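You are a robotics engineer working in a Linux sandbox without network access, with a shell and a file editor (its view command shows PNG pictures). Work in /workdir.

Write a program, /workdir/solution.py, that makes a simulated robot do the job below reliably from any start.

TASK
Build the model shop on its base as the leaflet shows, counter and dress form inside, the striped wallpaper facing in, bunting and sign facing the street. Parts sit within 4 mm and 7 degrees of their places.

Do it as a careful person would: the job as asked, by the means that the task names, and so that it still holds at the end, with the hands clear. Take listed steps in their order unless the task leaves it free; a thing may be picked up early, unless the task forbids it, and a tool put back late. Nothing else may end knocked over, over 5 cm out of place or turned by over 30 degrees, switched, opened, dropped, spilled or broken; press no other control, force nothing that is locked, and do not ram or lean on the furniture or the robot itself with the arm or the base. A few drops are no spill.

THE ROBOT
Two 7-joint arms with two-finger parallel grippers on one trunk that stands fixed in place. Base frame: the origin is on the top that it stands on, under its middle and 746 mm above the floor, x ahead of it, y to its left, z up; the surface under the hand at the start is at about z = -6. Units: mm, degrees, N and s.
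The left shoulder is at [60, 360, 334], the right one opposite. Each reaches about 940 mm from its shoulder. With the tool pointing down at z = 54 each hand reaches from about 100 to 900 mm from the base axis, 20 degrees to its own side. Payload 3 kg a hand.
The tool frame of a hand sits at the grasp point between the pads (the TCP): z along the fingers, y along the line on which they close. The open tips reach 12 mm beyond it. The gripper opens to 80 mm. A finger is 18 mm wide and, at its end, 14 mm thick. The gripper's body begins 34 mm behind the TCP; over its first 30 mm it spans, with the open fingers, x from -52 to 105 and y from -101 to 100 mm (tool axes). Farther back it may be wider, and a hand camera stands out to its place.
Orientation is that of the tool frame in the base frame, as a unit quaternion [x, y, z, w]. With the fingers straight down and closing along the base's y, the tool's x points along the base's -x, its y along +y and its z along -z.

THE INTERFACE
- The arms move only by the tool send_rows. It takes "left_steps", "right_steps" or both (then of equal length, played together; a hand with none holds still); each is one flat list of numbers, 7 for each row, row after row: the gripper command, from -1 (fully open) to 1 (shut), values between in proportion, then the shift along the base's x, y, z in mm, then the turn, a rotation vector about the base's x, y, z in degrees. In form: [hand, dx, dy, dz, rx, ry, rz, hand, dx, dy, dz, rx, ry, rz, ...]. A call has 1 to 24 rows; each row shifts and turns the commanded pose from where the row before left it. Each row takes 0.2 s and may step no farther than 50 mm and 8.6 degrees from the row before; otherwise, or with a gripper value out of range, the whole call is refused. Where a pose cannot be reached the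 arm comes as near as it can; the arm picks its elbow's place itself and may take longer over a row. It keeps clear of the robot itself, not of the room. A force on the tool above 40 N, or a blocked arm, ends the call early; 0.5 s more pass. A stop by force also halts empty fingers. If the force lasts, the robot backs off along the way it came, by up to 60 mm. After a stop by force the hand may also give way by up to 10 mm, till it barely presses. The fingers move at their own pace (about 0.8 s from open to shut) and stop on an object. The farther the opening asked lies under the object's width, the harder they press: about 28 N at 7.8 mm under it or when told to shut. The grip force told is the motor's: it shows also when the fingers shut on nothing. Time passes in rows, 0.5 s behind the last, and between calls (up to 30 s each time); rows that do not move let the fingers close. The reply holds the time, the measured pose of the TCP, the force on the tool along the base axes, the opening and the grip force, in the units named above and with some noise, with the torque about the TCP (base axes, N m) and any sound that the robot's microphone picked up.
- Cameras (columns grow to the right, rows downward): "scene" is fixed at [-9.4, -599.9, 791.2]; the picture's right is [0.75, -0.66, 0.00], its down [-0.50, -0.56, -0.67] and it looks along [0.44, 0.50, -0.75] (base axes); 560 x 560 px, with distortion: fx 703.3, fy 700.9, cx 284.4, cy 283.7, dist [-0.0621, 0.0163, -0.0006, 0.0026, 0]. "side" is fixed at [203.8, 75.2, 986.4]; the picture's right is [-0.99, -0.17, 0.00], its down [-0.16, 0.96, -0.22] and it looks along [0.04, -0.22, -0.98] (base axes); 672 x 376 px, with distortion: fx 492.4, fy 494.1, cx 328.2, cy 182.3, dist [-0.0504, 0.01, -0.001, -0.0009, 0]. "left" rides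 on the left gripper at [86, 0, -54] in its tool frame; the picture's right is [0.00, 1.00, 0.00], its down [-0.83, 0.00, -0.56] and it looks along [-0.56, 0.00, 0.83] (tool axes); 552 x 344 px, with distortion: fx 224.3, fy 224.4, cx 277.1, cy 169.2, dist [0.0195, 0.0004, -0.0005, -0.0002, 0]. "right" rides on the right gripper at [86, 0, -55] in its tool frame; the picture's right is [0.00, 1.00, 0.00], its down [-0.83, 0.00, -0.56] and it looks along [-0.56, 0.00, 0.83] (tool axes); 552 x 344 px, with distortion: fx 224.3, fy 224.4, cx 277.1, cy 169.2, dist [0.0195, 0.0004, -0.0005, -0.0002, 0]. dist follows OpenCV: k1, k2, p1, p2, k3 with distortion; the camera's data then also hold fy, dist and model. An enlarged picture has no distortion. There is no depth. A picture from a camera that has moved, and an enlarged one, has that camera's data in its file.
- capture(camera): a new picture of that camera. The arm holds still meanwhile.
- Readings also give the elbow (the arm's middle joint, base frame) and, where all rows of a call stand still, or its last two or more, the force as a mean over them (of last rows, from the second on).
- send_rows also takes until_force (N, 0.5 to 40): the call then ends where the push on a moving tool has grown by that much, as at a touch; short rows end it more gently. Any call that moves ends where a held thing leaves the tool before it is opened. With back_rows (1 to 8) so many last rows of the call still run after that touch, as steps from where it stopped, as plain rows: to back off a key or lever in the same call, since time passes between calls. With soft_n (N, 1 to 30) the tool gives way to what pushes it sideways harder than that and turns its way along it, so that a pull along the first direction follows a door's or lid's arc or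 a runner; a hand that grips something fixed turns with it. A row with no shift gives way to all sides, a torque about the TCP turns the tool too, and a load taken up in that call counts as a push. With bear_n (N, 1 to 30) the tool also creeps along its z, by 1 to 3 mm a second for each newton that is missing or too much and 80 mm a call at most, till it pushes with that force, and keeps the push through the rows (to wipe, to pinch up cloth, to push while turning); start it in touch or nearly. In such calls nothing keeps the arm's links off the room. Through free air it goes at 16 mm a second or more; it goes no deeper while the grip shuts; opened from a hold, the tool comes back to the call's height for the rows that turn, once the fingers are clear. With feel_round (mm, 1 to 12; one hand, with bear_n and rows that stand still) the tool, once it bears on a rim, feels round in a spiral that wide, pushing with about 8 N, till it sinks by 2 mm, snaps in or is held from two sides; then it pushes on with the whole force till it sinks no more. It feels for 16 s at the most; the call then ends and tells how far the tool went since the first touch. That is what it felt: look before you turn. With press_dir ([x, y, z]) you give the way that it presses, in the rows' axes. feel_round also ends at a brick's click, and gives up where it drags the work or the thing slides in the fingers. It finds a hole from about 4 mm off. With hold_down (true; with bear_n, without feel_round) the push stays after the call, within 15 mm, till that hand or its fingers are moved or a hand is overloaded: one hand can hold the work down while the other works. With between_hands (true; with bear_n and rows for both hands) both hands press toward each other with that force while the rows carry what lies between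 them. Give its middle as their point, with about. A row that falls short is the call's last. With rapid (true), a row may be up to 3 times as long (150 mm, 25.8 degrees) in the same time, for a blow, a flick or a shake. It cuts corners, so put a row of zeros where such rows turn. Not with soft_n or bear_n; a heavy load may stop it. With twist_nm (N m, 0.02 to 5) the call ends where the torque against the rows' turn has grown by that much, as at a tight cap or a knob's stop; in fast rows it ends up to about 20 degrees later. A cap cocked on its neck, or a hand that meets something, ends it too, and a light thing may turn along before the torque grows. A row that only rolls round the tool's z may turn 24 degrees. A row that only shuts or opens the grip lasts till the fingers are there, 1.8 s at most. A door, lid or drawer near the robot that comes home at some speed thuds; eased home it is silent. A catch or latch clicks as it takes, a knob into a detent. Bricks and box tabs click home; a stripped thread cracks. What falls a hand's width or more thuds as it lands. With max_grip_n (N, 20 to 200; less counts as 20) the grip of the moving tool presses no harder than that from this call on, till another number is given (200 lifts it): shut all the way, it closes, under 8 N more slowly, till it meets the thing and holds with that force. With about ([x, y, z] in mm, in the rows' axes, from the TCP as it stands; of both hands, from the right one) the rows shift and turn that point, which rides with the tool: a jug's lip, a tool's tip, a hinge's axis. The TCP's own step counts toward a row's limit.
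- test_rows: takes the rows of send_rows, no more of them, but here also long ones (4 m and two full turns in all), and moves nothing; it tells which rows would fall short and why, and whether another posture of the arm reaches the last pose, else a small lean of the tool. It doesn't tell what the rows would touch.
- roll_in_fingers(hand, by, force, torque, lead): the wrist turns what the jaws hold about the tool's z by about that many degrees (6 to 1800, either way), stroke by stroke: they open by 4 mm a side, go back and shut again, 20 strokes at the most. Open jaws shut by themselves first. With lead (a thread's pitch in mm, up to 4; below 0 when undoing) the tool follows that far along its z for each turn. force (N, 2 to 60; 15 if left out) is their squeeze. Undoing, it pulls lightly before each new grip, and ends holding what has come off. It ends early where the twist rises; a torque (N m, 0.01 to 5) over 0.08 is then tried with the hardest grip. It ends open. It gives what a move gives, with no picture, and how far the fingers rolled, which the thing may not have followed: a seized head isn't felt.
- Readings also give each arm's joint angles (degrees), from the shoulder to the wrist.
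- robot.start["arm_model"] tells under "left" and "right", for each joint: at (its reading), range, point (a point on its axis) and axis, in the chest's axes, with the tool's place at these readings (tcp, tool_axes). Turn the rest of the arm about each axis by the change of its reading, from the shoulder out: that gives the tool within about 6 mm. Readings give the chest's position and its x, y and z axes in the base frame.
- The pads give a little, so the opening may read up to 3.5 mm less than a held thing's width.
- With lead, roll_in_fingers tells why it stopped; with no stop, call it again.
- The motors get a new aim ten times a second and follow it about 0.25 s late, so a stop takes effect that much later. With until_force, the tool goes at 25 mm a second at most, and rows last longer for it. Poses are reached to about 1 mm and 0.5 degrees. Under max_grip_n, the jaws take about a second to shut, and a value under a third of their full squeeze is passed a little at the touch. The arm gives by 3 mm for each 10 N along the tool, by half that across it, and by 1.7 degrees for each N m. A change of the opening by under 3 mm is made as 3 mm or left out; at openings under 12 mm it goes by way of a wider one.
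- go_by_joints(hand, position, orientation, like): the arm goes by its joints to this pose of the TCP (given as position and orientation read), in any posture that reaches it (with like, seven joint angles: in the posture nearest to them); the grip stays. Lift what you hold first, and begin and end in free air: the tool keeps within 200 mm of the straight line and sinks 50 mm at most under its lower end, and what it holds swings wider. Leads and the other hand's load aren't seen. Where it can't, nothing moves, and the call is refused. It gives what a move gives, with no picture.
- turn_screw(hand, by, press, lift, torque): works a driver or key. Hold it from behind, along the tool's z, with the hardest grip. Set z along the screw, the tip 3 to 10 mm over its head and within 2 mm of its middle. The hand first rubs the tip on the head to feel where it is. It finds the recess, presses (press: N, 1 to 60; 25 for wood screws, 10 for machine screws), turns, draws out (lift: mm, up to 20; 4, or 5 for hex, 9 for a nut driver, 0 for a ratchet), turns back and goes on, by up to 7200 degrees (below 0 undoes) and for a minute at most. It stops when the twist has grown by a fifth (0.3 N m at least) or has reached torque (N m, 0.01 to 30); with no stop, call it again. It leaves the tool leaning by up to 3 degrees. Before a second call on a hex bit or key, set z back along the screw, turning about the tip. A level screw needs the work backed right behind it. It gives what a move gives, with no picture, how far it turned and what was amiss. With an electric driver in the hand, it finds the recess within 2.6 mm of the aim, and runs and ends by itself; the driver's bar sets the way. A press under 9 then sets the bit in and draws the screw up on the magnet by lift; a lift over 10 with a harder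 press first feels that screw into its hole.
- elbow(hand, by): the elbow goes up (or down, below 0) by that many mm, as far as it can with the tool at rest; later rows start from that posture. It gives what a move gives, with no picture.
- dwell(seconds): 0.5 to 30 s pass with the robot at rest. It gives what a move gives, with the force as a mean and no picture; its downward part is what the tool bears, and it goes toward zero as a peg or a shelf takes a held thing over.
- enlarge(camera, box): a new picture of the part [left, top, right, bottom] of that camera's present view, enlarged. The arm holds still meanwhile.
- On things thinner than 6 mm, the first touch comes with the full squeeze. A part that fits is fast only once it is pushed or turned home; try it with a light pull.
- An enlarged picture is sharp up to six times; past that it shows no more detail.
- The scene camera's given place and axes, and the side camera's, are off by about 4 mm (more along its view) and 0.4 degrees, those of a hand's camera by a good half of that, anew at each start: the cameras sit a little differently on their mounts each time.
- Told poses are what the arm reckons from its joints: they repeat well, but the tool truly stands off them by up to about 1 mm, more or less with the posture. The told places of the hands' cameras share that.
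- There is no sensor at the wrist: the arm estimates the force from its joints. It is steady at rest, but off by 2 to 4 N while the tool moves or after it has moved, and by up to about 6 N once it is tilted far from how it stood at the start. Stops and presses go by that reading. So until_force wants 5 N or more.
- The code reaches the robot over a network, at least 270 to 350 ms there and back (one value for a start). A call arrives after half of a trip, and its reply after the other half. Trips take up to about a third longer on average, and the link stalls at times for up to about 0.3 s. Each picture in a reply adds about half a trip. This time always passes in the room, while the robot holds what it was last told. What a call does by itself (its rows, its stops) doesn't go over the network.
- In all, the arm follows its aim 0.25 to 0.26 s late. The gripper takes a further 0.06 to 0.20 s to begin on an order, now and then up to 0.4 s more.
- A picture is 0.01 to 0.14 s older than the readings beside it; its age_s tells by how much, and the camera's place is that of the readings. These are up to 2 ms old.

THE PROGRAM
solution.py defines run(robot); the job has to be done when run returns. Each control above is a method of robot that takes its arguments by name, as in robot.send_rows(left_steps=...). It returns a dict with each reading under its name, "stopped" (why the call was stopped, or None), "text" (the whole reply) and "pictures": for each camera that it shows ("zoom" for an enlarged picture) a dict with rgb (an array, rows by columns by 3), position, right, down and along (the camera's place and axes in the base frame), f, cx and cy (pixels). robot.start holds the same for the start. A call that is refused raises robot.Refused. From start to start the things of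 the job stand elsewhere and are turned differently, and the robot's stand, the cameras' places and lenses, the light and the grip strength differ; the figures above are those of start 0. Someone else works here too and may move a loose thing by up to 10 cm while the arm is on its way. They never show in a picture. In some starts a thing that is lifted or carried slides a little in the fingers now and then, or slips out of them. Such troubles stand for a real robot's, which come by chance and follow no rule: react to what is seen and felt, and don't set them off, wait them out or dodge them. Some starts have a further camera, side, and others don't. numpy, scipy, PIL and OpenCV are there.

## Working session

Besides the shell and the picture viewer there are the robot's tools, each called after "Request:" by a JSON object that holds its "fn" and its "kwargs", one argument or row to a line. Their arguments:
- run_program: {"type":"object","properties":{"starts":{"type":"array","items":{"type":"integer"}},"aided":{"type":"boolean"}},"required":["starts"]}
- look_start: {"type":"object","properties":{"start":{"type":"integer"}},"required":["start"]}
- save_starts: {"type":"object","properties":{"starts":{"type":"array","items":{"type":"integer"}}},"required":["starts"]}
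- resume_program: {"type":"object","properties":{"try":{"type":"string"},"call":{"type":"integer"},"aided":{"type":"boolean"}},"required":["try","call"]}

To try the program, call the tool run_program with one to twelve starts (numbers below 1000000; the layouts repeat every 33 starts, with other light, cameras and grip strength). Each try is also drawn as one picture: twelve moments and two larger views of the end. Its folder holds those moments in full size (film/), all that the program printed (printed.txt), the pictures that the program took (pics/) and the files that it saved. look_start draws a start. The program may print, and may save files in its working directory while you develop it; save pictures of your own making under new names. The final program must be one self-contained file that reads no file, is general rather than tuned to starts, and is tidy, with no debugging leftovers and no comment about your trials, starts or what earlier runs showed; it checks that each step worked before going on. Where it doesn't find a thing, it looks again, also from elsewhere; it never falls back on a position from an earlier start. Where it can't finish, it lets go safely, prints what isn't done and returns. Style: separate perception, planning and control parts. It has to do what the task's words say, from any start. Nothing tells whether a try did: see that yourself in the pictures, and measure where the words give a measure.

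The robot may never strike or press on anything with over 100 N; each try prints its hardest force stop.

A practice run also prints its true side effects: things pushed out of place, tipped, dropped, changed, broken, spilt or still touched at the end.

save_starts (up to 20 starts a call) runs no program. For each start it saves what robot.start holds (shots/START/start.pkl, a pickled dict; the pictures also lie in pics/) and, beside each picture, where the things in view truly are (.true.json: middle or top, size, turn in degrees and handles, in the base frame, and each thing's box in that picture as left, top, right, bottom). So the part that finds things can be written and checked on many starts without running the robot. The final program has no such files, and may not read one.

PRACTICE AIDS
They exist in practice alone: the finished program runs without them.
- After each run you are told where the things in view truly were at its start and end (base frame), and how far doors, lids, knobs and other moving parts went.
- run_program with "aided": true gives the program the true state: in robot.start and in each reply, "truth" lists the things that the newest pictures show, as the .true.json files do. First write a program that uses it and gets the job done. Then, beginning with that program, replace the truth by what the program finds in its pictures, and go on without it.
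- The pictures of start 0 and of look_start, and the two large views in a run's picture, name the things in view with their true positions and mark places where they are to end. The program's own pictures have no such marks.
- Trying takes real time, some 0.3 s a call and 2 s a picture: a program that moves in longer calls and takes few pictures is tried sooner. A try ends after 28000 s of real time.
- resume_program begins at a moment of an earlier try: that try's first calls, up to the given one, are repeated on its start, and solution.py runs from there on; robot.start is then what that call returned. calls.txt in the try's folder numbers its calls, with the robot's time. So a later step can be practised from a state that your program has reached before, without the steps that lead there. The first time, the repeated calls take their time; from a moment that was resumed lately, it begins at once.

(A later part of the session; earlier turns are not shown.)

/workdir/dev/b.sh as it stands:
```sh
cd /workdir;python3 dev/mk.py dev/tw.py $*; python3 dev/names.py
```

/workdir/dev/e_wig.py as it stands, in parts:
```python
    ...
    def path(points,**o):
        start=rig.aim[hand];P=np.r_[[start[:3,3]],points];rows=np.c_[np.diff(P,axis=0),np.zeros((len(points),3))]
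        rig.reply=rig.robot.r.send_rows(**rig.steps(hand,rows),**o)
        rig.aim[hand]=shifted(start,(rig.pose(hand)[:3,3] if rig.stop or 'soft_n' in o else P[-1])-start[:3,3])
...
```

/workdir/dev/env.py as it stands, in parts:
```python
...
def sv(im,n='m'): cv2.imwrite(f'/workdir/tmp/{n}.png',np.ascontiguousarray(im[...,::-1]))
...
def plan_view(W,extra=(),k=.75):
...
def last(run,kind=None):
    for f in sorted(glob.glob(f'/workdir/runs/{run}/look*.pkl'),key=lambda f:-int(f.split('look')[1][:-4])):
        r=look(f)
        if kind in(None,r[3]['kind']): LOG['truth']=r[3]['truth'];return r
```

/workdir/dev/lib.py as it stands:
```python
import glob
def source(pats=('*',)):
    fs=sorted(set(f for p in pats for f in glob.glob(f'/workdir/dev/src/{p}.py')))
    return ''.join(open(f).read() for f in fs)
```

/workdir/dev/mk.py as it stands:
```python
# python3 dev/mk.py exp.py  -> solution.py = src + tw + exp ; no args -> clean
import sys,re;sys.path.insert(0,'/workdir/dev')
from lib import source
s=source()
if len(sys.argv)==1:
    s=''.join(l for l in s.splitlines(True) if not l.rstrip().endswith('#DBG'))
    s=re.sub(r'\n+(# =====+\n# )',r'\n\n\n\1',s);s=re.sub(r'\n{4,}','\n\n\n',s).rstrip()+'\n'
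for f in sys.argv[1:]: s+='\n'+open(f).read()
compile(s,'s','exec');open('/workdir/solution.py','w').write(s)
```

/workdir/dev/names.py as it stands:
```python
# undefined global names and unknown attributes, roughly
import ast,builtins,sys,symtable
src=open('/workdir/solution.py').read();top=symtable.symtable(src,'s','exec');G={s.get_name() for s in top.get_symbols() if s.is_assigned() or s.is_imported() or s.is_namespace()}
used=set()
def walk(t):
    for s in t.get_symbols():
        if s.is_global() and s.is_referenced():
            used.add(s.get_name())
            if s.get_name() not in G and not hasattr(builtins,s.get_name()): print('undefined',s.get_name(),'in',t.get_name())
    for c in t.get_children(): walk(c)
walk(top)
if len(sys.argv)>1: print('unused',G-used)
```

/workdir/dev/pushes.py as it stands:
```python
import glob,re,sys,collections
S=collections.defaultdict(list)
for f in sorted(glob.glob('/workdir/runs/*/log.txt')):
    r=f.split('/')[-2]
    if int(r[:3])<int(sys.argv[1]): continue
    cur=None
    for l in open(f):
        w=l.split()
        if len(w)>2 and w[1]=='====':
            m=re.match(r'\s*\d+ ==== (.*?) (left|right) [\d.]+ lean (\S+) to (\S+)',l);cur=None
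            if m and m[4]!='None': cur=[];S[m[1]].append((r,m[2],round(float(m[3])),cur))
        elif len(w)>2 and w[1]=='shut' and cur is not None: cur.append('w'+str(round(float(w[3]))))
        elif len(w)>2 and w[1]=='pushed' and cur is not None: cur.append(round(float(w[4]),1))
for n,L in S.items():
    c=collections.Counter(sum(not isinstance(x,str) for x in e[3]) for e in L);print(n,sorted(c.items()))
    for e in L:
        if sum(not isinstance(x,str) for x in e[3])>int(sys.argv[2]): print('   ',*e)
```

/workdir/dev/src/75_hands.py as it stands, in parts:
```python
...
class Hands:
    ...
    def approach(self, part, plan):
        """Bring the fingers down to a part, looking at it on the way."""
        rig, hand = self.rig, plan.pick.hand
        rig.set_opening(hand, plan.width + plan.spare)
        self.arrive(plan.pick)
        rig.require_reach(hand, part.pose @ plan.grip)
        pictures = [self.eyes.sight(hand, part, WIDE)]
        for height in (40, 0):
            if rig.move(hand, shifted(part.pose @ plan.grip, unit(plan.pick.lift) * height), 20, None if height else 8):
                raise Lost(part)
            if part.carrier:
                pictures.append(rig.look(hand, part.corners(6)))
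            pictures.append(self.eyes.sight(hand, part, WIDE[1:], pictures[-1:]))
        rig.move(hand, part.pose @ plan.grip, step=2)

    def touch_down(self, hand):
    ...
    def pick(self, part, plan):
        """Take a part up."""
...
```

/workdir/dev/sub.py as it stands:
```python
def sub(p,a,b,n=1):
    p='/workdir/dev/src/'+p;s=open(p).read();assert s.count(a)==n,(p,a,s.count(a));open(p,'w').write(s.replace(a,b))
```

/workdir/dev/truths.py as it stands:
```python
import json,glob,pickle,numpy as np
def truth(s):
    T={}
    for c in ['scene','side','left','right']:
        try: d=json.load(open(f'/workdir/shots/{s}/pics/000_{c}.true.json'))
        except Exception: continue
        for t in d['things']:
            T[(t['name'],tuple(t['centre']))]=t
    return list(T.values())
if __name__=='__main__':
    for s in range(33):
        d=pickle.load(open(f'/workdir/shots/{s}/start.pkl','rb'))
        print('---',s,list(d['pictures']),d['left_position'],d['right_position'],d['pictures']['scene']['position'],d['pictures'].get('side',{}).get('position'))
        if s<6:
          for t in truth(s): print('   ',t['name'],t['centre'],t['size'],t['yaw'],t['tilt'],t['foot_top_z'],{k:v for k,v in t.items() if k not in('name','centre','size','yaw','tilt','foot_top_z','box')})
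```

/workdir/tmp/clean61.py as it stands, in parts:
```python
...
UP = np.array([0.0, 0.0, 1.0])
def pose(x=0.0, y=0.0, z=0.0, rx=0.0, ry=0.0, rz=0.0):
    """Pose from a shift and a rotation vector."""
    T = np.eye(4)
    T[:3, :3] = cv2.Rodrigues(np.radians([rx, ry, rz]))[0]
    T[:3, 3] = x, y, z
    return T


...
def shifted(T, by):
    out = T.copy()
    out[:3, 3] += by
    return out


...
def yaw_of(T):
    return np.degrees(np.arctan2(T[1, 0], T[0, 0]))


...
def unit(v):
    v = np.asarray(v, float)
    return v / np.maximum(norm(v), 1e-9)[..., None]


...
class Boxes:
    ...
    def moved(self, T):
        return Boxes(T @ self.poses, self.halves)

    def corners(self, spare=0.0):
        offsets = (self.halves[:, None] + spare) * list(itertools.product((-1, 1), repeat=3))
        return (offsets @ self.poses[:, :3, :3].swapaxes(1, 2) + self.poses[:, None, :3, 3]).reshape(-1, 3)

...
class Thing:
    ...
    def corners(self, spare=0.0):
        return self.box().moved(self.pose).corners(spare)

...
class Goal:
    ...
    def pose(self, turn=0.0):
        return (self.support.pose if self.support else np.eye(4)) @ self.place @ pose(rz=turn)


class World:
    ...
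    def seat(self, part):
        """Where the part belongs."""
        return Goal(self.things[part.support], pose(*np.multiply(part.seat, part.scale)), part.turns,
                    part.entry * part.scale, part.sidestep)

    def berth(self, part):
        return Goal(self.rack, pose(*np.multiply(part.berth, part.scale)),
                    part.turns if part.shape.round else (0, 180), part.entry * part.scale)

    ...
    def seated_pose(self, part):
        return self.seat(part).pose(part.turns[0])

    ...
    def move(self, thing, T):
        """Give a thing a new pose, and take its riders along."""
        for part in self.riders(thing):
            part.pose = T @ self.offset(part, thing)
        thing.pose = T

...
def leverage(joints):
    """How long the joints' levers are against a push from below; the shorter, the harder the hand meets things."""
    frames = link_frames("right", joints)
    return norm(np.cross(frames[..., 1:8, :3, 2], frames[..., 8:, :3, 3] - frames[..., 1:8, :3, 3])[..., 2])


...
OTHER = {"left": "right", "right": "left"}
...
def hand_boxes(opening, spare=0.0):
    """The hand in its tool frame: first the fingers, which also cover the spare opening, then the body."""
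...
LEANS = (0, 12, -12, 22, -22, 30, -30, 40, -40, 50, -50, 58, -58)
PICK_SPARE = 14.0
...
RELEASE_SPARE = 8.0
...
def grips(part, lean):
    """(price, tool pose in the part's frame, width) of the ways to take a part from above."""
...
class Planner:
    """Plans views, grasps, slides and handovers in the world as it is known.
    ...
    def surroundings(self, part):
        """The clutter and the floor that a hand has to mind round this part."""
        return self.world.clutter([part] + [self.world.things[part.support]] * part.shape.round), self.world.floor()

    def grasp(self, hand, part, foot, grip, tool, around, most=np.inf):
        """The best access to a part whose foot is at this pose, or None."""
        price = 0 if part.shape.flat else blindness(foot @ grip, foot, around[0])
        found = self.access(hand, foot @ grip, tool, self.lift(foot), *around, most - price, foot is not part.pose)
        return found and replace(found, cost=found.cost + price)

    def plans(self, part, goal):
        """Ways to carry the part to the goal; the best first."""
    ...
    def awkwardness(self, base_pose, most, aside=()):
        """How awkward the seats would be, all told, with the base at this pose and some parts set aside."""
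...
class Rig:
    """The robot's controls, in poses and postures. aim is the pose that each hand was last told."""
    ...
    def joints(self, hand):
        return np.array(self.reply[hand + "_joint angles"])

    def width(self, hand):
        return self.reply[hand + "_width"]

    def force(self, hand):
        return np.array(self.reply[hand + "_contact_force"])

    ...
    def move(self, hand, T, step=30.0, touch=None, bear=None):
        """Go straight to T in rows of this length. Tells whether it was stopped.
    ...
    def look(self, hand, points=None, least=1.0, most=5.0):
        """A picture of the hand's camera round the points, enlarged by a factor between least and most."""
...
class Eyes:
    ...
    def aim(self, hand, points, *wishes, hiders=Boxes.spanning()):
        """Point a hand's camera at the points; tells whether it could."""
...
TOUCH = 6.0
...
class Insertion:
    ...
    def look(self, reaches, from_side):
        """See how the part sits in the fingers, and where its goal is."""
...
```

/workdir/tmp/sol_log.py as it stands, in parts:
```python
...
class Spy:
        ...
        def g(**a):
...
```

```bash
cd /workdir && cat > tmp/p.py <<'E'
def run(robot):
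    rig=Rig.__new__(Rig);rig.robot,rig.reply=robot,robot.dwell(seconds=.5);h='right'
    rig.aim={h:rig.pose(h)};rig.opening={h:rig.width(h)};T=shifted(rig.aim[h],-40*UP)
    low=lambda T:hand_boxes(17.94,14).moved(T).corners()[:,2].min()
    print('start',rig.pose(h)[:3,3],rig.joints(h),rig.width(h),'lowest at target',low(T),'lever',leverage(rig.joints(h)))
    for up in (20,10,5,2,0):
        s=rig.move(h,shifted(T,up*UP),1,TOUCH);print(up,s,rig.pose(h)[:3,3],rig.force(h),rig.reply[h+'_wrist_torque'],rig.joints(h),low(rig.pose(h)),round(leverage(rig.joints(h))))
        if s: break
    for c in ('right','scene'): cv2.imwrite(c+'.png',robot.capture(camera=c)['pictures'][c]['rgb'][...,::-1])
    rig.move(h,shifted(T,40*UP),5)
E
bash dev/b.sh tmp/p.py
```

```text
(no output)
```

Request:
{"fn": "resume_program", "kwargs": {
  "try": "065_start208",
  "call": 1683,
  "aided": true
}}

```text
start 208: the program ran to its end; ended at 3145 s after 9 calls; force stops 0; side effects: none; picture: runs/066_start208/film.png
truly, at the start (base frame, mm): shop base middle [272.0, -303.0, 1.0], turned 161.0 degrees; shop counter middle [303.0, -466.0, 9.0], turned -18.0 degrees; dress form stand middle [330.0, 13.0, 15.0], turned -123.0 degrees; dress form middle [538.0, -286.0, 10.0], turned -114.0 degrees; long shop wall middle [437.0, -97.0, 37.0], turned -90.0 degrees; short shop wall middle [308.0, -54.0, 37.0], turned -90.0 degrees; short shop wall middle [351.0, -140.0, 37.0], turned -90.0 degrees; gate panel middle [351.0, -59.0, 37.0], turned -90.0 degrees; window panel middle [394.0, -97.0, 37.0], turned -90.0 degrees; shop roof middle [440.0, -420.0, 3.0], turned -82.0 degrees; shop sign middle [265.0, -64.0, 15.0], turned -90.0 degrees; chimney middle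 [130.0, -457.0, 10.0], turned 117.0 degrees; rose pot middle [362.0, -549.0, 9.0], turned 20.0 degrees; rose pot middle [231.0, -566.0, 9.0], turned 157.0 degrees; street lamp middle [265.0, -140.0, 40.0], turned -90.0 degrees; book cover middle [343.0, -701.0, 8.0], turned -88.0 degrees
truly, at the end (base frame, mm): shop base middle [271.0, -279.0, 1.0], turned 147.0 degrees; shop counter middle [282.0, -316.0, 14.0], turned -33.0 degrees; dress form stand middle [239.0, -281.0, 20.0], turned -133.0 degrees; dress form middle [237.0, -281.0, 43.0], turned 137.0 degrees; long shop wall middle [247.0, -317.0, 37.0], turned 147.0 degrees; short shop wall middle [318.0, -335.0, 37.0], turned 57.0 degrees; short shop wall middle [201.0, -259.0, 37.0], turned -123.0 degrees; gate panel middle [290.0, -291.0, 22.0], turned 66.0 degrees; window panel middle [401.0, -93.0, 37.0], turned -90.0 degrees; shop roof middle [294.0, -234.0, 16.0], turned 169.0 degrees; shop sign middle [289.0, -291.0, 9.0], turned 155.0 degrees; chimney middle [213.0, -277.0, 23.0], turned 58.0 degrees; rose pot middle [344.0, -284.0, 15.0], turned -113.0 degrees; rose pot middle [231.0, -565.0, 9.0], turned 159.0 degrees; street lamp middle [274.0, -136.0, 40.0], turned -81.0 degrees; book page middle [248.0, -703.0, 7.0], turned -88.0 degrees
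start [ 229.9 -565.7   48.5] [  6.9   6.9 -52.6 170.2 -11.4  18.  -25.3] 31.8 lowest at target -5.239163169538379 lever 219.83985307816513
20 False [ 229.9 -565.8   27.8] [ 0.4 -0.2  6.1] [0.03, -0.28, 0.03] [ -2.9  13.4 -38.6 169.2   1.1  13.  -33.2] 13.989256381798006 227
10 False [ 229.8 -565.6   18.2] [0.5 0.4 5.2] [-0.04, -0.37, 0.05] [ -7.3  15.9 -33.1 168.6   4.2  10.9 -35.1] 4.389256381798004 232
5 False [ 230.3 -565.7   12.7] [0.5 0.7 4.2] [-0.07, -0.26, 0.0] [ -9.6  17.3 -30.4 168.1   5.4  10.  -35.8] -1.1107436182019956 234
2 False [ 230.4 -565.5    9.6] [ 1.6 -0.1  4.5] [-0.04, -0.17, 0.02] [-10.9  18.1 -28.8 167.9   6.1   9.3 -36.1] -4.210743618201995 236
0 True [ 230.3 -565.8    8.8] [1.1 0.1 4.5] [-0.02, -0.22, 0.05] [-11.2  18.3 -28.5 167.8   6.2   9.1 -36.2] -5.010743618201994 237
```

```bash
cd /workdir && cat > tmp/t.py <<'E'
import sys;sys.path.insert(0,'/workdir/dev')
from sub import sub
sub('75_hands.py','''"""Bring the fingers down to a part, looking at it on the way."""''','''"""Bring the fingers down to a part, looking at it on the way; at last gently, as they may meet the table."""''')
sub('75_hands.py','''        for height in (40, 0):
            if rig.move(hand, shifted(part.pose @ plan.grip, unit(plan.pick.lift) * height), 20, None if height else 8):
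''','''        for height, touch in ((40, None), (3, 8)):
            if rig.move(hand, shifted(part.pose @ plan.grip, unit(plan.pick.lift) * height), 20, touch):
''')
sub('75_hands.py','''        rig.move(hand, part.pose @ plan.grip, step=2)
''','''        rig.move(hand, part.pose @ plan.grip, 1.2, 8)
''')
E
python3 tmp/t.py && bash dev/b.sh
```

```text
(no output)
```

Request:
{"fn": "run_program", "kwargs": {
  "starts": [215,216,218,219,220,221],
  "aided": true
}}

```text
start 215: the program ran to its end; ended at 1378 s after 814 calls; force stops 0; side effects: none; picture: runs/067_start215/film.png
truly, at the start (base frame, mm): shop base middle [270.0, -328.0, 3.0], turned -99.0 degrees; shop counter middle [402.0, -362.0, 12.0], turned -131.0 degrees; dress form stand middle [175.0, -26.0, 18.0], turned 69.0 degrees; dress form middle [162.0, -512.0, 13.0], turned -17.0 degrees; long shop wall middle [413.0, -39.0, 40.0], turned -85.0 degrees; short shop wall middle [278.0, -6.0, 40.0], turned -85.0 degrees; short shop wall middle [329.0, -90.0, 40.0], turned -85.0 degrees; gate panel middle [323.0, -8.0, 40.0], turned -85.0 degrees; window panel middle [370.0, -43.0, 40.0], turned -85.0 degrees; shop roof middle [458.0, -241.0, 5.0], turned -179.0 degrees; shop sign middle [235.0, -20.0, 18.0], turned -85.0 degrees; chimney middle [452.0, -464.0, 12.0], turned -152.0 degrees; rose pot middle [395.0, -512.0, 11.0], turned 28.0 degrees; rose pot middle [182.0, -321.0, 11.0], turned 81.0 degrees; street lamp middle [242.0, -98.0, 43.0], turned -85.0 degrees; book page middle [346.0, -656.0, 10.0], turned -95.0 degrees
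truly, at the end (base frame, mm): shop base middle [344.0, -277.0, 3.0], turned -157.0 degrees; shop counter middle [381.0, -289.0, 17.0], turned -157.0 degrees; dress form stand middle [327.0, -306.0, 23.0], turned 130.0 degrees; dress form middle [327.0, -306.0, 46.0], turned 64.0 degrees; long shop wall middle [363.0, -320.0, 40.0], turned -157.0 degrees; short shop wall middle [418.0, -269.0, 40.0], turned 114.0 degrees; short shop wall middle [287.0, -325.0, 40.0], turned -67.0 degrees; gate panel middle [386.0, -256.0, 40.0], turned -157.0 degrees; window panel middle [318.0, -286.0, 40.0], turned -157.0 degrees; shop roof middle [354.0, -298.0, 82.0], turned -156.0 degrees; shop sign middle [358.0, -278.0, 99.0], turned -156.0 degrees; chimney middle [308.0, -328.0, 98.0], turned -156.0 degrees; rose pot middle [347.0, -238.0, 16.0], turned 117.0 degrees; rose pot middle [401.0, -214.0, 16.0], turned -134.0 degrees; street lamp middle [260.0, -274.0, 43.0], turned -54.0 degrees; book cover middle [265.0, -648.0, 10.0], turned -95.0 degrees
BAD [] 0

start 216: the program ran to its end; ended at 964 s after 593 calls; force stops 0; side effects: none; picture: runs/067_start216/film.png
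truly, at the start (base frame, mm): shop base middle [183.0, -159.0, 5.0], turned 162.0 degrees; shop counter middle [238.0, -277.0, 13.0], turned 1.0 degrees; dress form stand middle [173.0, 163.0, 18.0], turned -100.0 degrees; dress form middle [311.0, -99.0, 13.0], turned -164.0 degrees; long shop wall middle [422.0, 97.0, 40.0], turned -82.0 degrees; short shop wall middle [293.0, 121.0, 40.0], turned -82.0 degrees; short shop wall middle [345.0, 44.0, 40.0], turned -82.0 degrees; gate panel middle [334.0, 122.0, 40.0], turned -82.0 degrees; window panel middle [381.0, 91.0, 40.0], turned -82.0 degrees; shop roof middle [478.0, -235.0, 7.0], turned -165.0 degrees; shop sign middle [253.0, 106.0, 18.0], turned -82.0 degrees; chimney middle [450.0, -136.0, 13.0], turned -15.0 degrees; rose pot middle [476.0, -308.0, 12.0], turned -79.0 degrees; rose pot middle [320.0, -244.0, 12.0], turned -147.0 degrees; street lamp middle [263.0, 32.0, 42.0], turned -82.0 degrees; shop leaflet middle [677.0, -159.0, 128.0], turned -90.0 degrees
truly, at the end (base frame, mm): shop base middle [184.0, -160.0, 5.0], turned 162.0 degrees; shop counter middle [203.0, -191.0, 17.0], turned -18.0 degrees; dress form stand middle [154.0, -169.0, 23.0], turned -49.0 degrees; dress form middle [154.0, -170.0, 45.0], turned 166.0 degrees; long shop wall middle [171.0, -201.0, 40.0], turned 162.0 degrees; short shop wall middle [242.0, -200.0, 39.0], turned 72.0 degrees; short shop wall middle [113.0, -158.0, 39.0], turned -109.0 degrees; gate panel middle [227.0, -171.0, 39.0], turned 162.0 degrees; window panel middle [160.0, -149.0, 39.0], turned 162.0 degrees; shop roof middle [178.0, -180.0, 79.0], turned 161.0 degrees; shop sign middle [193.0, -169.0, 95.0], turned 162.0 degrees; chimney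 middle [127.0, -172.0, 95.0], turned -108.0 degrees; rose pot middle [263.0, -150.0, 17.0], turned -95.0 degrees; rose pot middle [210.0, -133.0, 17.0], turned -98.0 degrees; street lamp middle [126.0, -104.0, 42.0], turned -18.0 degrees; spacer strip middle [224.0, -737.0, 10.0], turned 2.0 degrees
BAD [] 0

start 218: the program ran to its end; ended at 1079 s after 646 calls; force stops 0; side effects: none; picture: runs/067_start218/film.png
truly, at the start (base frame, mm): shop base middle [223.0, -132.0, -2.0], turned 48.0 degrees; shop counter middle [390.0, -273.0, 6.0], turned 153.0 degrees; dress form stand middle [411.0, -160.0, 12.0], turned -166.0 degrees; dress form middle [311.0, -334.0, 7.0], turned -179.0 degrees; long shop wall middle [371.0, 140.0, 34.0], turned -89.0 degrees; short shop wall middle [240.0, 182.0, 34.0], turned -89.0 degrees; short shop wall middle [284.0, 96.0, 34.0], turned -89.0 degrees; gate panel middle [283.0, 178.0, 34.0], turned -89.0 degrees; window panel middle [327.0, 140.0, 34.0], turned -89.0 degrees; shop roof middle [420.0, -45.0, 0.0], turned -77.0 degrees; shop sign middle [196.0, 172.0, 12.0], turned -89.0 degrees; chimney middle [364.0, -135.0, 7.0], turned -75.0 degrees; rose pot middle [173.0, -278.0, 6.0], turned -4.0 degrees; rose pot middle [438.0, -195.0, 6.0], turned 80.0 degrees; street lamp middle [197.0, 95.0, 37.0], turned -89.0 degrees; shop leaflet middle [688.0, -105.0, 121.0], turned -91.0 degrees
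truly, at the end (base frame, mm): shop base middle [221.0, -135.0, -2.0], turned 47.0 degrees; shop counter middle [183.0, -139.0, 11.0], turned -133.0 degrees; dress form stand middle [225.0, -102.0, 17.0], turned -137.0 degrees; dress form middle [225.0, -102.0, 40.0], turned 89.0 degrees; long shop wall middle [188.0, -104.0, 34.0], turned 47.0 degrees; short shop wall middle [158.0, -172.0, 34.0], turned -43.0 degrees; short shop wall middle [253.0, -68.0, 34.0], turned 137.0 degrees; gate panel middle [192.0, -171.0, 34.0], turned 47.0 degrees; window panel middle [242.0, -117.0, 34.0], turned 47.0 degrees; shop roof middle [206.0, -120.0, 76.0], turned 47.0 degrees; shop sign middle [209.0, -139.0, 92.0], turned 47.0 degrees; chimney middle [235.0, -74.0, 92.0], turned -43.0 degrees; rose pot middle [196.0, -214.0, 11.0], turned -75.0 degrees; rose pot middle [235.0, -171.0, 11.0], turned -36.0 degrees; street lamp middle [299.0, -104.0, 37.0], turned -133.0 degrees; spacer strip middle [286.0, -740.0, 3.0], turned 6.0 degrees
BAD [] 0

start 219: the program ran to its end; ended at 1072 s after 636 calls; force stops 0; side effects: none; picture: runs/067_start219/film.png
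truly, at the start (base frame, mm): shop base middle [341.0, -133.0, 6.0], turned -94.0 degrees; shop counter middle [235.0, -204.0, 15.0], turned -125.0 degrees; dress form stand middle [448.0, -131.0, 21.0], turned 136.0 degrees; dress form middle [380.0, -356.0, 15.0], turned 25.0 degrees; long shop wall middle [458.0, 115.0, 44.0], turned -77.0 degrees; short shop wall middle [315.0, 128.0, 44.0], turned -77.0 degrees; short shop wall middle [380.0, 50.0, 44.0], turned -77.0 degrees; gate panel middle [361.0, 134.0, 44.0], turned -77.0 degrees; window panel middle [414.0, 105.0, 44.0], turned -77.0 degrees; shop roof middle [472.0, -245.0, 8.0], turned -88.0 degrees; shop sign middle [273.0, 108.0, 21.0], turned -77.0 degrees; chimney middle [523.0, -51.0, 15.0], turned -61.0 degrees; rose pot middle [351.0, -274.0, 14.0], turned -53.0 degrees; rose pot middle [185.0, -185.0, 14.0], turned -76.0 degrees; street lamp middle [292.0, 29.0, 47.0], turned -77.0 degrees; shop leaflet middle [651.0, -56.0, 125.0], turned -86.0 degrees
truly, at the end (base frame, mm): shop base middle [314.0, -133.0, 6.0], turned 164.0 degrees; shop counter middle [336.0, -166.0, 20.0], turned 163.0 degrees; dress form stand middle [281.0, -144.0, 26.0], turned 66.0 degrees; dress form middle [281.0, -145.0, 50.0], turned -6.0 degrees; long shop wall middle [301.0, -178.0, 44.0], turned 164.0 degrees; short shop wall middle [378.0, -174.0, 44.0], turned 74.0 degrees; short shop wall middle [237.0, -134.0, 44.0], turned -106.0 degrees; gate panel middle [362.0, -143.0, 44.0], turned 164.0 degrees; window panel middle [288.0, -122.0, 44.0], turned 164.0 degrees; shop roof middle [308.0, -154.0, 88.0], turned 164.0 degrees; shop sign middle [324.0, -142.0, 105.0], turned 164.0 degrees; chimney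 middle [252.0, -149.0, 104.0], turned 165.0 degrees; rose pot middle [342.0, -103.0, 19.0], turned 45.0 degrees; rose pot middle [400.0, -119.0, 19.0], turned -158.0 degrees; street lamp middle [249.0, -74.0, 47.0], turned -16.0 degrees; spacer strip middle [286.0, -725.0, 10.0], turned 5.0 degrees
BAD [] 0

start 220: the program ran to its end; ended at 1154 s after 688 calls; force stops 0; side effects: none; picture: runs/067_start220/film.png
truly, at the start (base frame, mm): shop base middle [310.0, -141.0, 3.0], turned -97.0 degrees; shop counter middle [206.0, -103.0, 11.0], turned -32.0 degrees; dress form stand middle [216.0, 45.0, 17.0], turned 150.0 degrees; dress form middle [356.0, -285.0, 12.0], turned -157.0 degrees; long shop wall middle [465.0, 105.0, 39.0], turned -95.0 degrees; short shop wall middle [343.0, 159.0, 39.0], turned -95.0 degrees; short shop wall middle [377.0, 71.0, 39.0], turned -95.0 degrees; gate panel middle [384.0, 150.0, 39.0], turned -95.0 degrees; window panel middle [423.0, 109.0, 39.0], turned -95.0 degrees; shop roof middle [488.0, -141.0, 5.0], turned -84.0 degrees; shop sign middle [300.0, 154.0, 17.0], turned -95.0 degrees; chimney middle [302.0, -321.0, 12.0], turned -117.0 degrees; rose pot middle [190.0, -156.0, 11.0], turned -133.0 degrees; rose pot middle [418.0, -140.0, 11.0], turned 74.0 degrees; street lamp middle [292.0, 79.0, 41.0], turned -95.0 degrees; book page middle [405.0, -512.0, 11.0], turned -88.0 degrees
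truly, at the end (base frame, mm): shop base middle [309.0, -63.0, 3.0], turned 175.0 degrees; shop counter middle [335.0, -89.0, 16.0], turned -5.0 degrees; dress form stand middle [281.0, -80.0, 22.0], turned 48.0 degrees; dress form middle [281.0, -80.0, 44.0], turned 167.0 degrees; long shop wall middle [305.0, -107.0, 39.0], turned 175.0 degrees; short shop wall middle [375.0, -89.0, 38.0], turned 85.0 degrees; short shop wall middle [238.0, -78.0, 38.0], turned -94.0 degrees; gate panel middle [354.0, -64.0, 38.0], turned 175.0 degrees; window panel middle [283.0, -58.0, 38.0], turned 175.0 degrees; shop roof middle [306.0, -83.0, 79.0], turned 175.0 degrees; shop sign middle [319.0, -69.0, 95.0], turned 175.0 degrees; chimney middle [254.0, -88.0, 94.0], turned -94.0 degrees; rose pot middle [384.0, -35.0, 15.0], turned 28.0 degrees; rose pot middle [328.0, -30.0, 15.0], turned -173.0 degrees; street lamp middle [238.0, -21.0, 41.0], turned 176.0 degrees; spacer strip middle [222.0, -708.0, 8.0], turned 2.0 degrees
BAD [] 0

start 221: the program ran to its end; ended at 1557 s after 876 calls; force stops 0; side effects: none; picture: runs/067_start221/film.png
truly, at the start (base frame, mm): shop base middle [186.0, -192.0, 2.0], turned -164.0 degrees; shop counter middle [298.0, -310.0, 11.0], turned -1.0 degrees; dress form stand middle [569.0, 64.0, 18.0], turned -149.0 degrees; dress form middle [393.0, -325.0, 12.0], turned -115.0 degrees; long shop wall middle [464.0, 63.0, 42.0], turned -82.0 degrees; short shop wall middle [314.0, 90.0, 42.0], turned -82.0 degrees; short shop wall middle [375.0, 2.0, 42.0], turned -82.0 degrees; gate panel middle [362.0, 92.0, 42.0], turned -82.0 degrees; window panel middle [416.0, 56.0, 42.0], turned -82.0 degrees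; shop roof middle [446.0, -162.0, 4.0], turned 27.0 degrees; shop sign middle [268.0, 73.0, 18.0], turned -82.0 degrees; chimney middle [164.0, -71.0, 12.0], turned 20.0 degrees; rose pot middle [452.0, -66.0, 11.0], turned 155.0 degrees; rose pot middle [551.0, -265.0, 11.0], turned -3.0 degrees; street lamp middle [280.0, -12.0, 45.0], turned -82.0 degrees; shop leaflet middle [701.0, -184.0, 126.0], turned -82.0 degrees
truly, at the end (base frame, mm): shop base middle [186.0, -191.0, 2.0], turned -164.0 degrees; shop counter middle [224.0, -210.0, 16.0], turned 15.0 degrees; dress form stand middle [163.0, -220.0, 23.0], turned 122.0 degrees; dress form middle [163.0, -220.0, 49.0], turned -157.0 degrees; long shop wall middle [200.0, -240.0, 42.0], turned -164.0 degrees; short shop wall middle [268.0, -193.0, 42.0], turned 106.0 degrees; short shop wall middle [117.0, -235.0, 42.0], turned -74.0 degrees; gate panel middle [235.0, -175.0, 42.0], turned -165.0 degrees; window panel middle [157.0, -196.0, 42.0], turned -165.0 degrees; shop roof middle [192.0, -214.0, 88.0], turned -165.0 degrees; shop sign middle [200.0, -194.0, 106.0], turned -165.0 degrees; chimney middle [137.0, -240.0, 106.0], turned -75.0 degrees; rose pot middle [195.0, -149.0, 16.0], turned 153.0 degrees; rose pot middle [256.0, -132.0, 16.0], turned 147.0 degrees; street lamp middle [95.0, -174.0, 45.0], turned 45.0 degrees; spacer strip middle [292.0, -707.0, 6.0], turned 6.0 degrees
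BAD [] 0
```

```bash
cd /workdir && python3 dev/lg.py '067_*' | grep -E "^#|LOST|DROP|rescue|handover|blocked|not|p[5-9].*p[5-9]" | cut -c1-220; python3 dev/pushes.py 67 3 | tail -12; echo; grep -h -B1 " shut " runs/067_*/log.txt | grep -c REPLY; grep -h " shut " runs/067_*/log.txt | wc -l
```

```text
# 067_start215
1068 rescue-lay lamp: w7 c8 E:lamp 1.23 t0
# 067_start216
753 lamp left 0.9 L0.0: ^768 S [131_lam 0.79/118 (-0,-3,-2 t1)] <goon 9.54> p9 [133_lam 0.78/118 (-0,-3,-2 t2)] <goon 9.43> p9 [135_lam 0.75/118 (0,-3,-2 t2)] p-0
# 067_start218
# 067_start219
# 067_start220
# 067_start221
433 rescue right wall left 7.3 4.2 [18. 0. 47.]: [048_rac 0.73/85 (4,1,0 t0)] ^478
505 rescue right wall left 7.3 4.2 [18. 0. 47.]: [056_rac 0.76/83 (3,-0,1 t0)] ^548
552 handover right wall right 9.7: [060_rig 0.73/55 (1,1,-3 t42)]
605 rescue-lay right wall: w5 c6 E:righ 1.12 t90 f-0.00 f-0.00
691 rescue right wall left 5.1 47.2 [ 0. -12. 15.]: ^719
723 handover right wall right 6.8: REF REF REF REF <FAR [534. 149. 405.]> <FAR [411. 360. 414.]> <FAR [523. 122. 369.]>
779 rescue-lay right wall: w7 c8 E:righ 1.06 t90 f-0.17 f-0.18 <right wall does not get to its seat>
869 rescue right wall left 3.8 47.2 [ 0. 12. 42.]: ^894
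898 handover right wall right 8.8:
1396 middle pot left 4.1 L30.0: [180_mid 0.34/106] <middle pot LOST> w9 c10 E:midd 0.98 t0
dress form [(1, 6)]
long wall [(1, 4), (2, 2)]
left wall [(1, 2), (2, 4)]
right wall [(1, 7), (2, 1)]
window [(1, 3), (2, 3)]
gate [(1, 6)]
roof [(1, 6)]
chimney [(1, 6)]
sign [(1, 6)]
lamp [(0, 1), (1, 5), (2, 1), (3, 1)]
left pot [(1, 3), (2, 3)]
middle pot [(0, 1), (1, 2), (2, 4)]

2
98
```

```bash
cd /workdir && python3 dev/lg.py '067_start221' all | cut -c1-200 | head -16; awk '$1>=420 && $1<=606' runs/067_start221/log.txt | cut -c1-170 | head -50; python3 dev/lg.py '067_start215' all | grep -A1 -B1 lamp | cut -c1-220;  awk '$1>=1020 && $1<=1090' runs/067_start215/log.txt | cut -c1-170 | head -30
```

```text
# 067_start221
 c3 E:left 0.97 t0
168 counter left 1.5 L0.0: ^213 p1
240 stand left 2.9 L-22.0: ^256 S <goon 8.52> p0
285 dress form left 2 L12 to stand: ^302 S p0
331 long wall left 2 L0.0: ^349 p-0
380 left wall left 1.3 L0.0: REF REF REF REF ^402 <goon 7.76> p-0
433 rescue right wall left 7.3 4.2 [18. 0. 47.]: [048_rac 0.73/85 (4,1,0 t0)] ^478
482 right wall left 0.8 L54.1 to rack: p-0
505 rescue right wall left 7.3 4.2 [18. 0. 47.]: [056_rac 0.76/83 (3,-0,1 t0)] ^548
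552 handover right wall right 9.7: [060_rig 0.73/55 (1,1,-3 t42)]
605 rescue-lay right wall: w5 c6 E:righ 1.12 t90 f-0.00 f-0.00
691 rescue right wall left 5.1 47.2 [ 0. -12. 15.]: ^719
723 handover right wall right 6.8: REF REF REF REF <FAR [534. 149. 405.]> <FAR [411. 360. 414.]> <FAR [523. 122. 369.]>
779 rescue-lay right wall: w7 c8 E:righ 1.06 t90 f-0.17 f-0.18 <right wall does not get to its seat>
869 rescue right wall left 3.8 47.2 [ 0. 12. 42.]: ^894
   420   fit 042_left_wall 0.81/32 [ 0.   -0.01  0.   -0.01  0.   -0.  ] true-est [-0.7  0.5  0.2] tilt 0
   420   fit 043_base 0.95/166 [ 0.23  0.49 -0.36  0.    0.02  0.02] true-est [-0.4  0.2  0.3] tilt 0
   425   REPLY send_rows ['stopped in row 10 (left hand): the f']
   425   goon 7.761
   428   REPLY send_rows ['stopped in row 11 (left hand): the f']
   428 pushed 0 6.0 -0.138 [-0.19  0.18] lever 639
   433   fit 044_base 0.95/227 [-0.19 -0.38 -0.17 -0.01 -0.02 -0.05] true-est [-0.2  0.5  0.1] tilt 0
   433   fit 045_left_wall 0.99/26 [ 0.03  0.01  0.16 -0.18  0.17  0.06] true-est [ 0.1  1.1 -0.7] tilt 0
   433 confirm left wall 0.99
   433 ==== rescue right wall left 7.395 4.297 [18.  0. 47.]
   468   fit 046_rack 0.87/59 [-1.6  -1.35 -1.39 -0.01  0.01 -0.21] true-est [1.  1.8 1.3] tilt 0
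   471   fit 047_rack 0.93/267 [ 0.36  1.16 -0.77 -0.14  0.1   0.04] true-est [0.7 0.6 0.7] tilt 0
   474   fit 048_rack 0.73/85 [-3.82 -0.26 -0.59 -0.03  0.17  0.49] true-est [4.5 0.9 0.5] tilt 0 !!! tool [-0.6 -4.6 -0.1]
   478 shut 4.3 4.297 [0.6 1.1 1.9]
   478 lift
   482 ==== right wall left 0.836 lean 54.141 to rack
   483   fit 049_right_wall 0.92/37 [-0.    0.2   0.   -0.    0.   -0.08] true-est [ 0.  -0.3  0.8] tilt 1
   483   fit 050_rack 0.80/76 [ 1.34 -0.13 -1.55 -0.01  0.02 -0.8 ] true-est [0.2 0.  1.5] tilt 0
   493   fit 051_right_wall 0.90/37 [-0.   -0.01  0.   -0.02  0.   -0.05] true-est [ 0.  -1.2  0.4] tilt 1
   493   fit 052_rack 0.75/220 [ 1.01  0.41 -0.57 -0.1  -0.01 -1.09] true-est [-0.9 -0.4  0.5] tilt 0
   499   REPLY send_rows ['stopped in row 17 (left hand): the f']
   499 pushed 0 6.0 -0.113 [-0.21  0.48] lever 529
   505   fit 053_rack 0.87/59 [-1.92 -1.71 -1.1  -0.02  0.01  0.26] true-est [1.1 1.3 1. ] tilt 0
   505 confirm right wall -1.0
   505 ==== rescue right wall left 7.392 4.297 [18.  0. 47.]
   538   fit 054_rack 0.88/55 [ 0.66  0.46 -1.28 -0.02  0.03  0.56] true-est [0.4 0.8 1.2] tilt 0
   541   fit 055_rack 0.90/266 [ 0.    0.72 -0.59 -0.18  0.07 -0.17] true-est [0.4 0.1 0.5] tilt 0
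   544   fit 056_rack 0.76/83 [-2.98  0.47 -0.76 -0.06  0.14  0.34] true-est [ 3.4 -0.3  0.7] tilt 0 !!! tool [-0.1 -3.3 -1.1]
   548 shut 4.3 4.297 [0.  0.1 1.1]
   548 lift
   552 ==== handover right wall right 9.738
   571   fit 057_right_wall 0.67/232 [-0.53 -0.28 -0.85 -0.06 -0.65  0.15  0.29  0.27  0.02  0.09  0.09  0.11] true-est [ 0.1  0.1 -1. ] tilt 42
   571   fit 058_right_wall 0.67/232 [-0.53 -0.28 -0.85 -0.06 -0.65  0.15  0.29  0.27  0.02  0.09  0.09  0.11] true-est [ 0.1  0.1 -1. ] tilt 42
   571   fit 059_right_wall 0.67/232 [-0.53 -0.28 -0.85 -0.06 -0.65  0.15  0.29  0.27  0.02  0.09  0.09  0.11] true-est [ 0.1  0.1 -1. ] tilt 42
   571 inspected 0.724 [ 0.09  0.08 -1.05] [-0.59 -0.28 -0.15]
   591   fit 060_right_wall 0.73/55 [ 0.17 -1.22  0.51 -0.32  0.98 -0.08] true-est [ 0.9  0.9 -3. ] tilt 42 !!! tool [2.5 0.2 2. ]
   594   fit 061_right_wall 0.83/57 [-0.11  0.12 -0.64  0.08 -1.16 -0.22] true-est [ 0.7  0.8 -2.6] tilt 42
   597   fit 062_right_wall 0.94/54 [ 0.05 -0.03 -2.19 -0.04 -0.21  0.06] true-est [-0.1  0.4 -0.7] tilt 42
   600 shut 4.3 4.297 [ 2.  -2.3 -1.8]
   605 ==== rescue-lay right wall
944 sign left 1.7 L0 to roof: ^964 p0
990 lamp left 1.7 L0.0: ^1007 S <lamp has slid in fingers>
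1019 lamp left 0.4 L-1.2: [150_lam 0.81/118 (-3,0,-2 t4)] [152_lam 0.76/121 (-2,1,-2 t2)] <goon 11.64> p12 [154_lam 0.80/123 (-2,1,-2 t3)] <lamp has slid in fingers>
1068 rescue-lay lamp: w7 c8 E:lamp 1.23 t0
1141 lamp left 1.9 L0.0: ^1163 S <goon 1.26> p1
1196 left pot left 3.3 L30.0: REF REF REF REF ^1222 <goon 7.73> p-0
  1025   fit 150_lamp 0.81/118 [-1.61 -0.11  0.23 -4.04 -1.01  0.  ] true-est [-2.9  0.5 -2.4] tilt 4 !!! tool [-3.  -0.4  2.3]
  1025   fit 151_base 1.00/89 [0.12 0.07 0.06 0.   0.   0.02] true-est [-1.1  0.3 -0.2] tilt 0
  1035   fit 152_lamp 0.76/121 [-0.16  0.22  0.05 -0.26  0.03 -0.  ] true-est [-2.4  1.  -2.3] tilt 2 !!! tool [-2.6 -1.   2. ]
  1035   fit 153_base 0.99/52 [-0.27 -0.07  0.02  0.    0.    0.09] true-est [-0.8  0.4 -0.2] tilt 0
  1040   REPLY send_rows ['stopped in row 6 (left hand): the fo']
  1040   goon 11.643
  1042   REPLY send_rows ['stopped in row 5 (left hand): the fo']
  1042 pushed 0 6.0 11.643 [-0.82  0.55] lever 738
  1043   fit 154_lamp 0.80/123 [-0.32 -0.06 -0.05 -3.17 -0.85  0.01] true-est [-2.2  0.8 -2.5] tilt 3 !!! tool [-2.4 -0.9  2.3]
  1043   fit 155_base 1.00/75 [-0.2  -0.06  0.01 -0.    0.01 -0.02] true-est [-0.6  0.4 -0.2] tilt 0
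  1052   aligned [-0.21  0.05 -0.15  0.01 -0.13 -0.1 ] 0.925
  1057   aligned [-0.34  0.52 -0.62  0.02 -0.   -0.07] 0.758
  1057   fit 156_lamp 0.73/290 [ 2.69  0.07 -2.41 -0.25  1.03 -0.    0.64  0.5   0.75 -0.32  0.07  0.37] true-est [ 0.1  0.9 -0.2] tilt 3
  1057   fit 157_lamp 0.73/290 [ 2.69  0.07 -2.41 -0.25  1.03 -0.    0.64  0.5   0.75 -0.32  0.07  0.37] true-est [ 0.1  0.9 -0.2] tilt 3
  1057   fit 158_lamp 0.73/290 [ 2.69  0.07 -2.41 -0.25  1.03 -0.    0.64  0.5   0.75 -0.32  0.07  0.37] true-est [ 0.1  0.9 -0.2] tilt 3
  1057 inspected 0.752 [-1.4   0.   -2.28] [ 0.11 -1.02 -0.05]
  1064 TROUBLE the lamp has slid in the fingers
  1068 ==== rescue-lay lamp
  1080   REPLY send_rows ['stopped in row 10 (left hand): the f']
```

```bash
cd /workdir; grep saved runs/067_start221/log.txt | head; cat > tmp/t.py <<'E'
exec(open('/workdir/dev/env.py').read())
W0=last('067_start221','survey')[0]
W1=look('/workdir/runs/067_start221/look05.pkl')[0]
print('awk',Planner(W0).awkwardness(W0.base.pose,40),W0.base.scale)
for W in (W0,W1):
    print(W.base.pose[:3,3],yaw_of(W.base.pose))
    for p in W.parts[:5]: p.pose=W.seated_pose(p);p.carrier=p.support
    p=W.things['right wall'];p.pose=W.berth(p).pose();p.carrier='rack';p.hold=None
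    P=Planner(W);around=P.surroundings(p);g=W.seat(p)
    print('plans',[(round(q.cost,1),q.pick.hand) for q in P.plans(p,g)])
    for lean in LEANS:
        o=[]
        for (price,grip,w),h in itertools.product(grips(p,lean),OTHER):
            a=P.grasp(h,p,p.pose,grip,hand_boxes(w,PICK_SPARE),around);b=P.grasp(h,p,g.pose(g.turns[0]),grip,hand_boxes(w,RELEASE_SPARE),around)
            if b: o.append(f"{h[0]}{grip[1,1]:+.0f}:{a and round(a.cost,1)}/{b and round(b.cost,1)}")
        print(lean,*o)
sv(plan_view(W))
E
python3 tmp/t.py
```

```text
    89   saved 1 cal
   120   saved 2 cal
   168   saved 3 close
   168   saved 4 survey
   644   saved 5 wide
   677   saved 6 close
   822   saved 7 wide
   855   saved 8 close
  1433   saved 9 wide
  1466   saved 10 close
awk 2.332271765812526 1.0743208989958186
[ 186.43 -192.14    9.57] -164.3548912208424
plans [(np.float64(5.1), 'left')]
0
12 l+1:0.3/3.9
-12
22 l+1:None/1.4
-22
30 l+1:None/3.0 l+1:None/1.7
-30
40 l+1:None/2.2 l+1:None/2.2
-40
50 l+1:None/3.3 l+1:None/3.7
-50 l-1:None/3.9 l-1:None/2.9
58 l+1:None/9.5
-58 l-1:None/7.7
[ 186.16 -192.53    9.57] -164.41492917792655
plans []
0
12
-12
22 l+1:None/1.4
-22
30 l+1:None/3.1 l+1:None/1.7
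-30
40 l+1:None/2.2 l+1:None/2.2
-40
50 l+1:None/3.3 l+1:None/3.7
-50 l-1:None/4.0 l-1:None/2.9
58 l+1:None/9.5
-58 l-1:None/7.7
```

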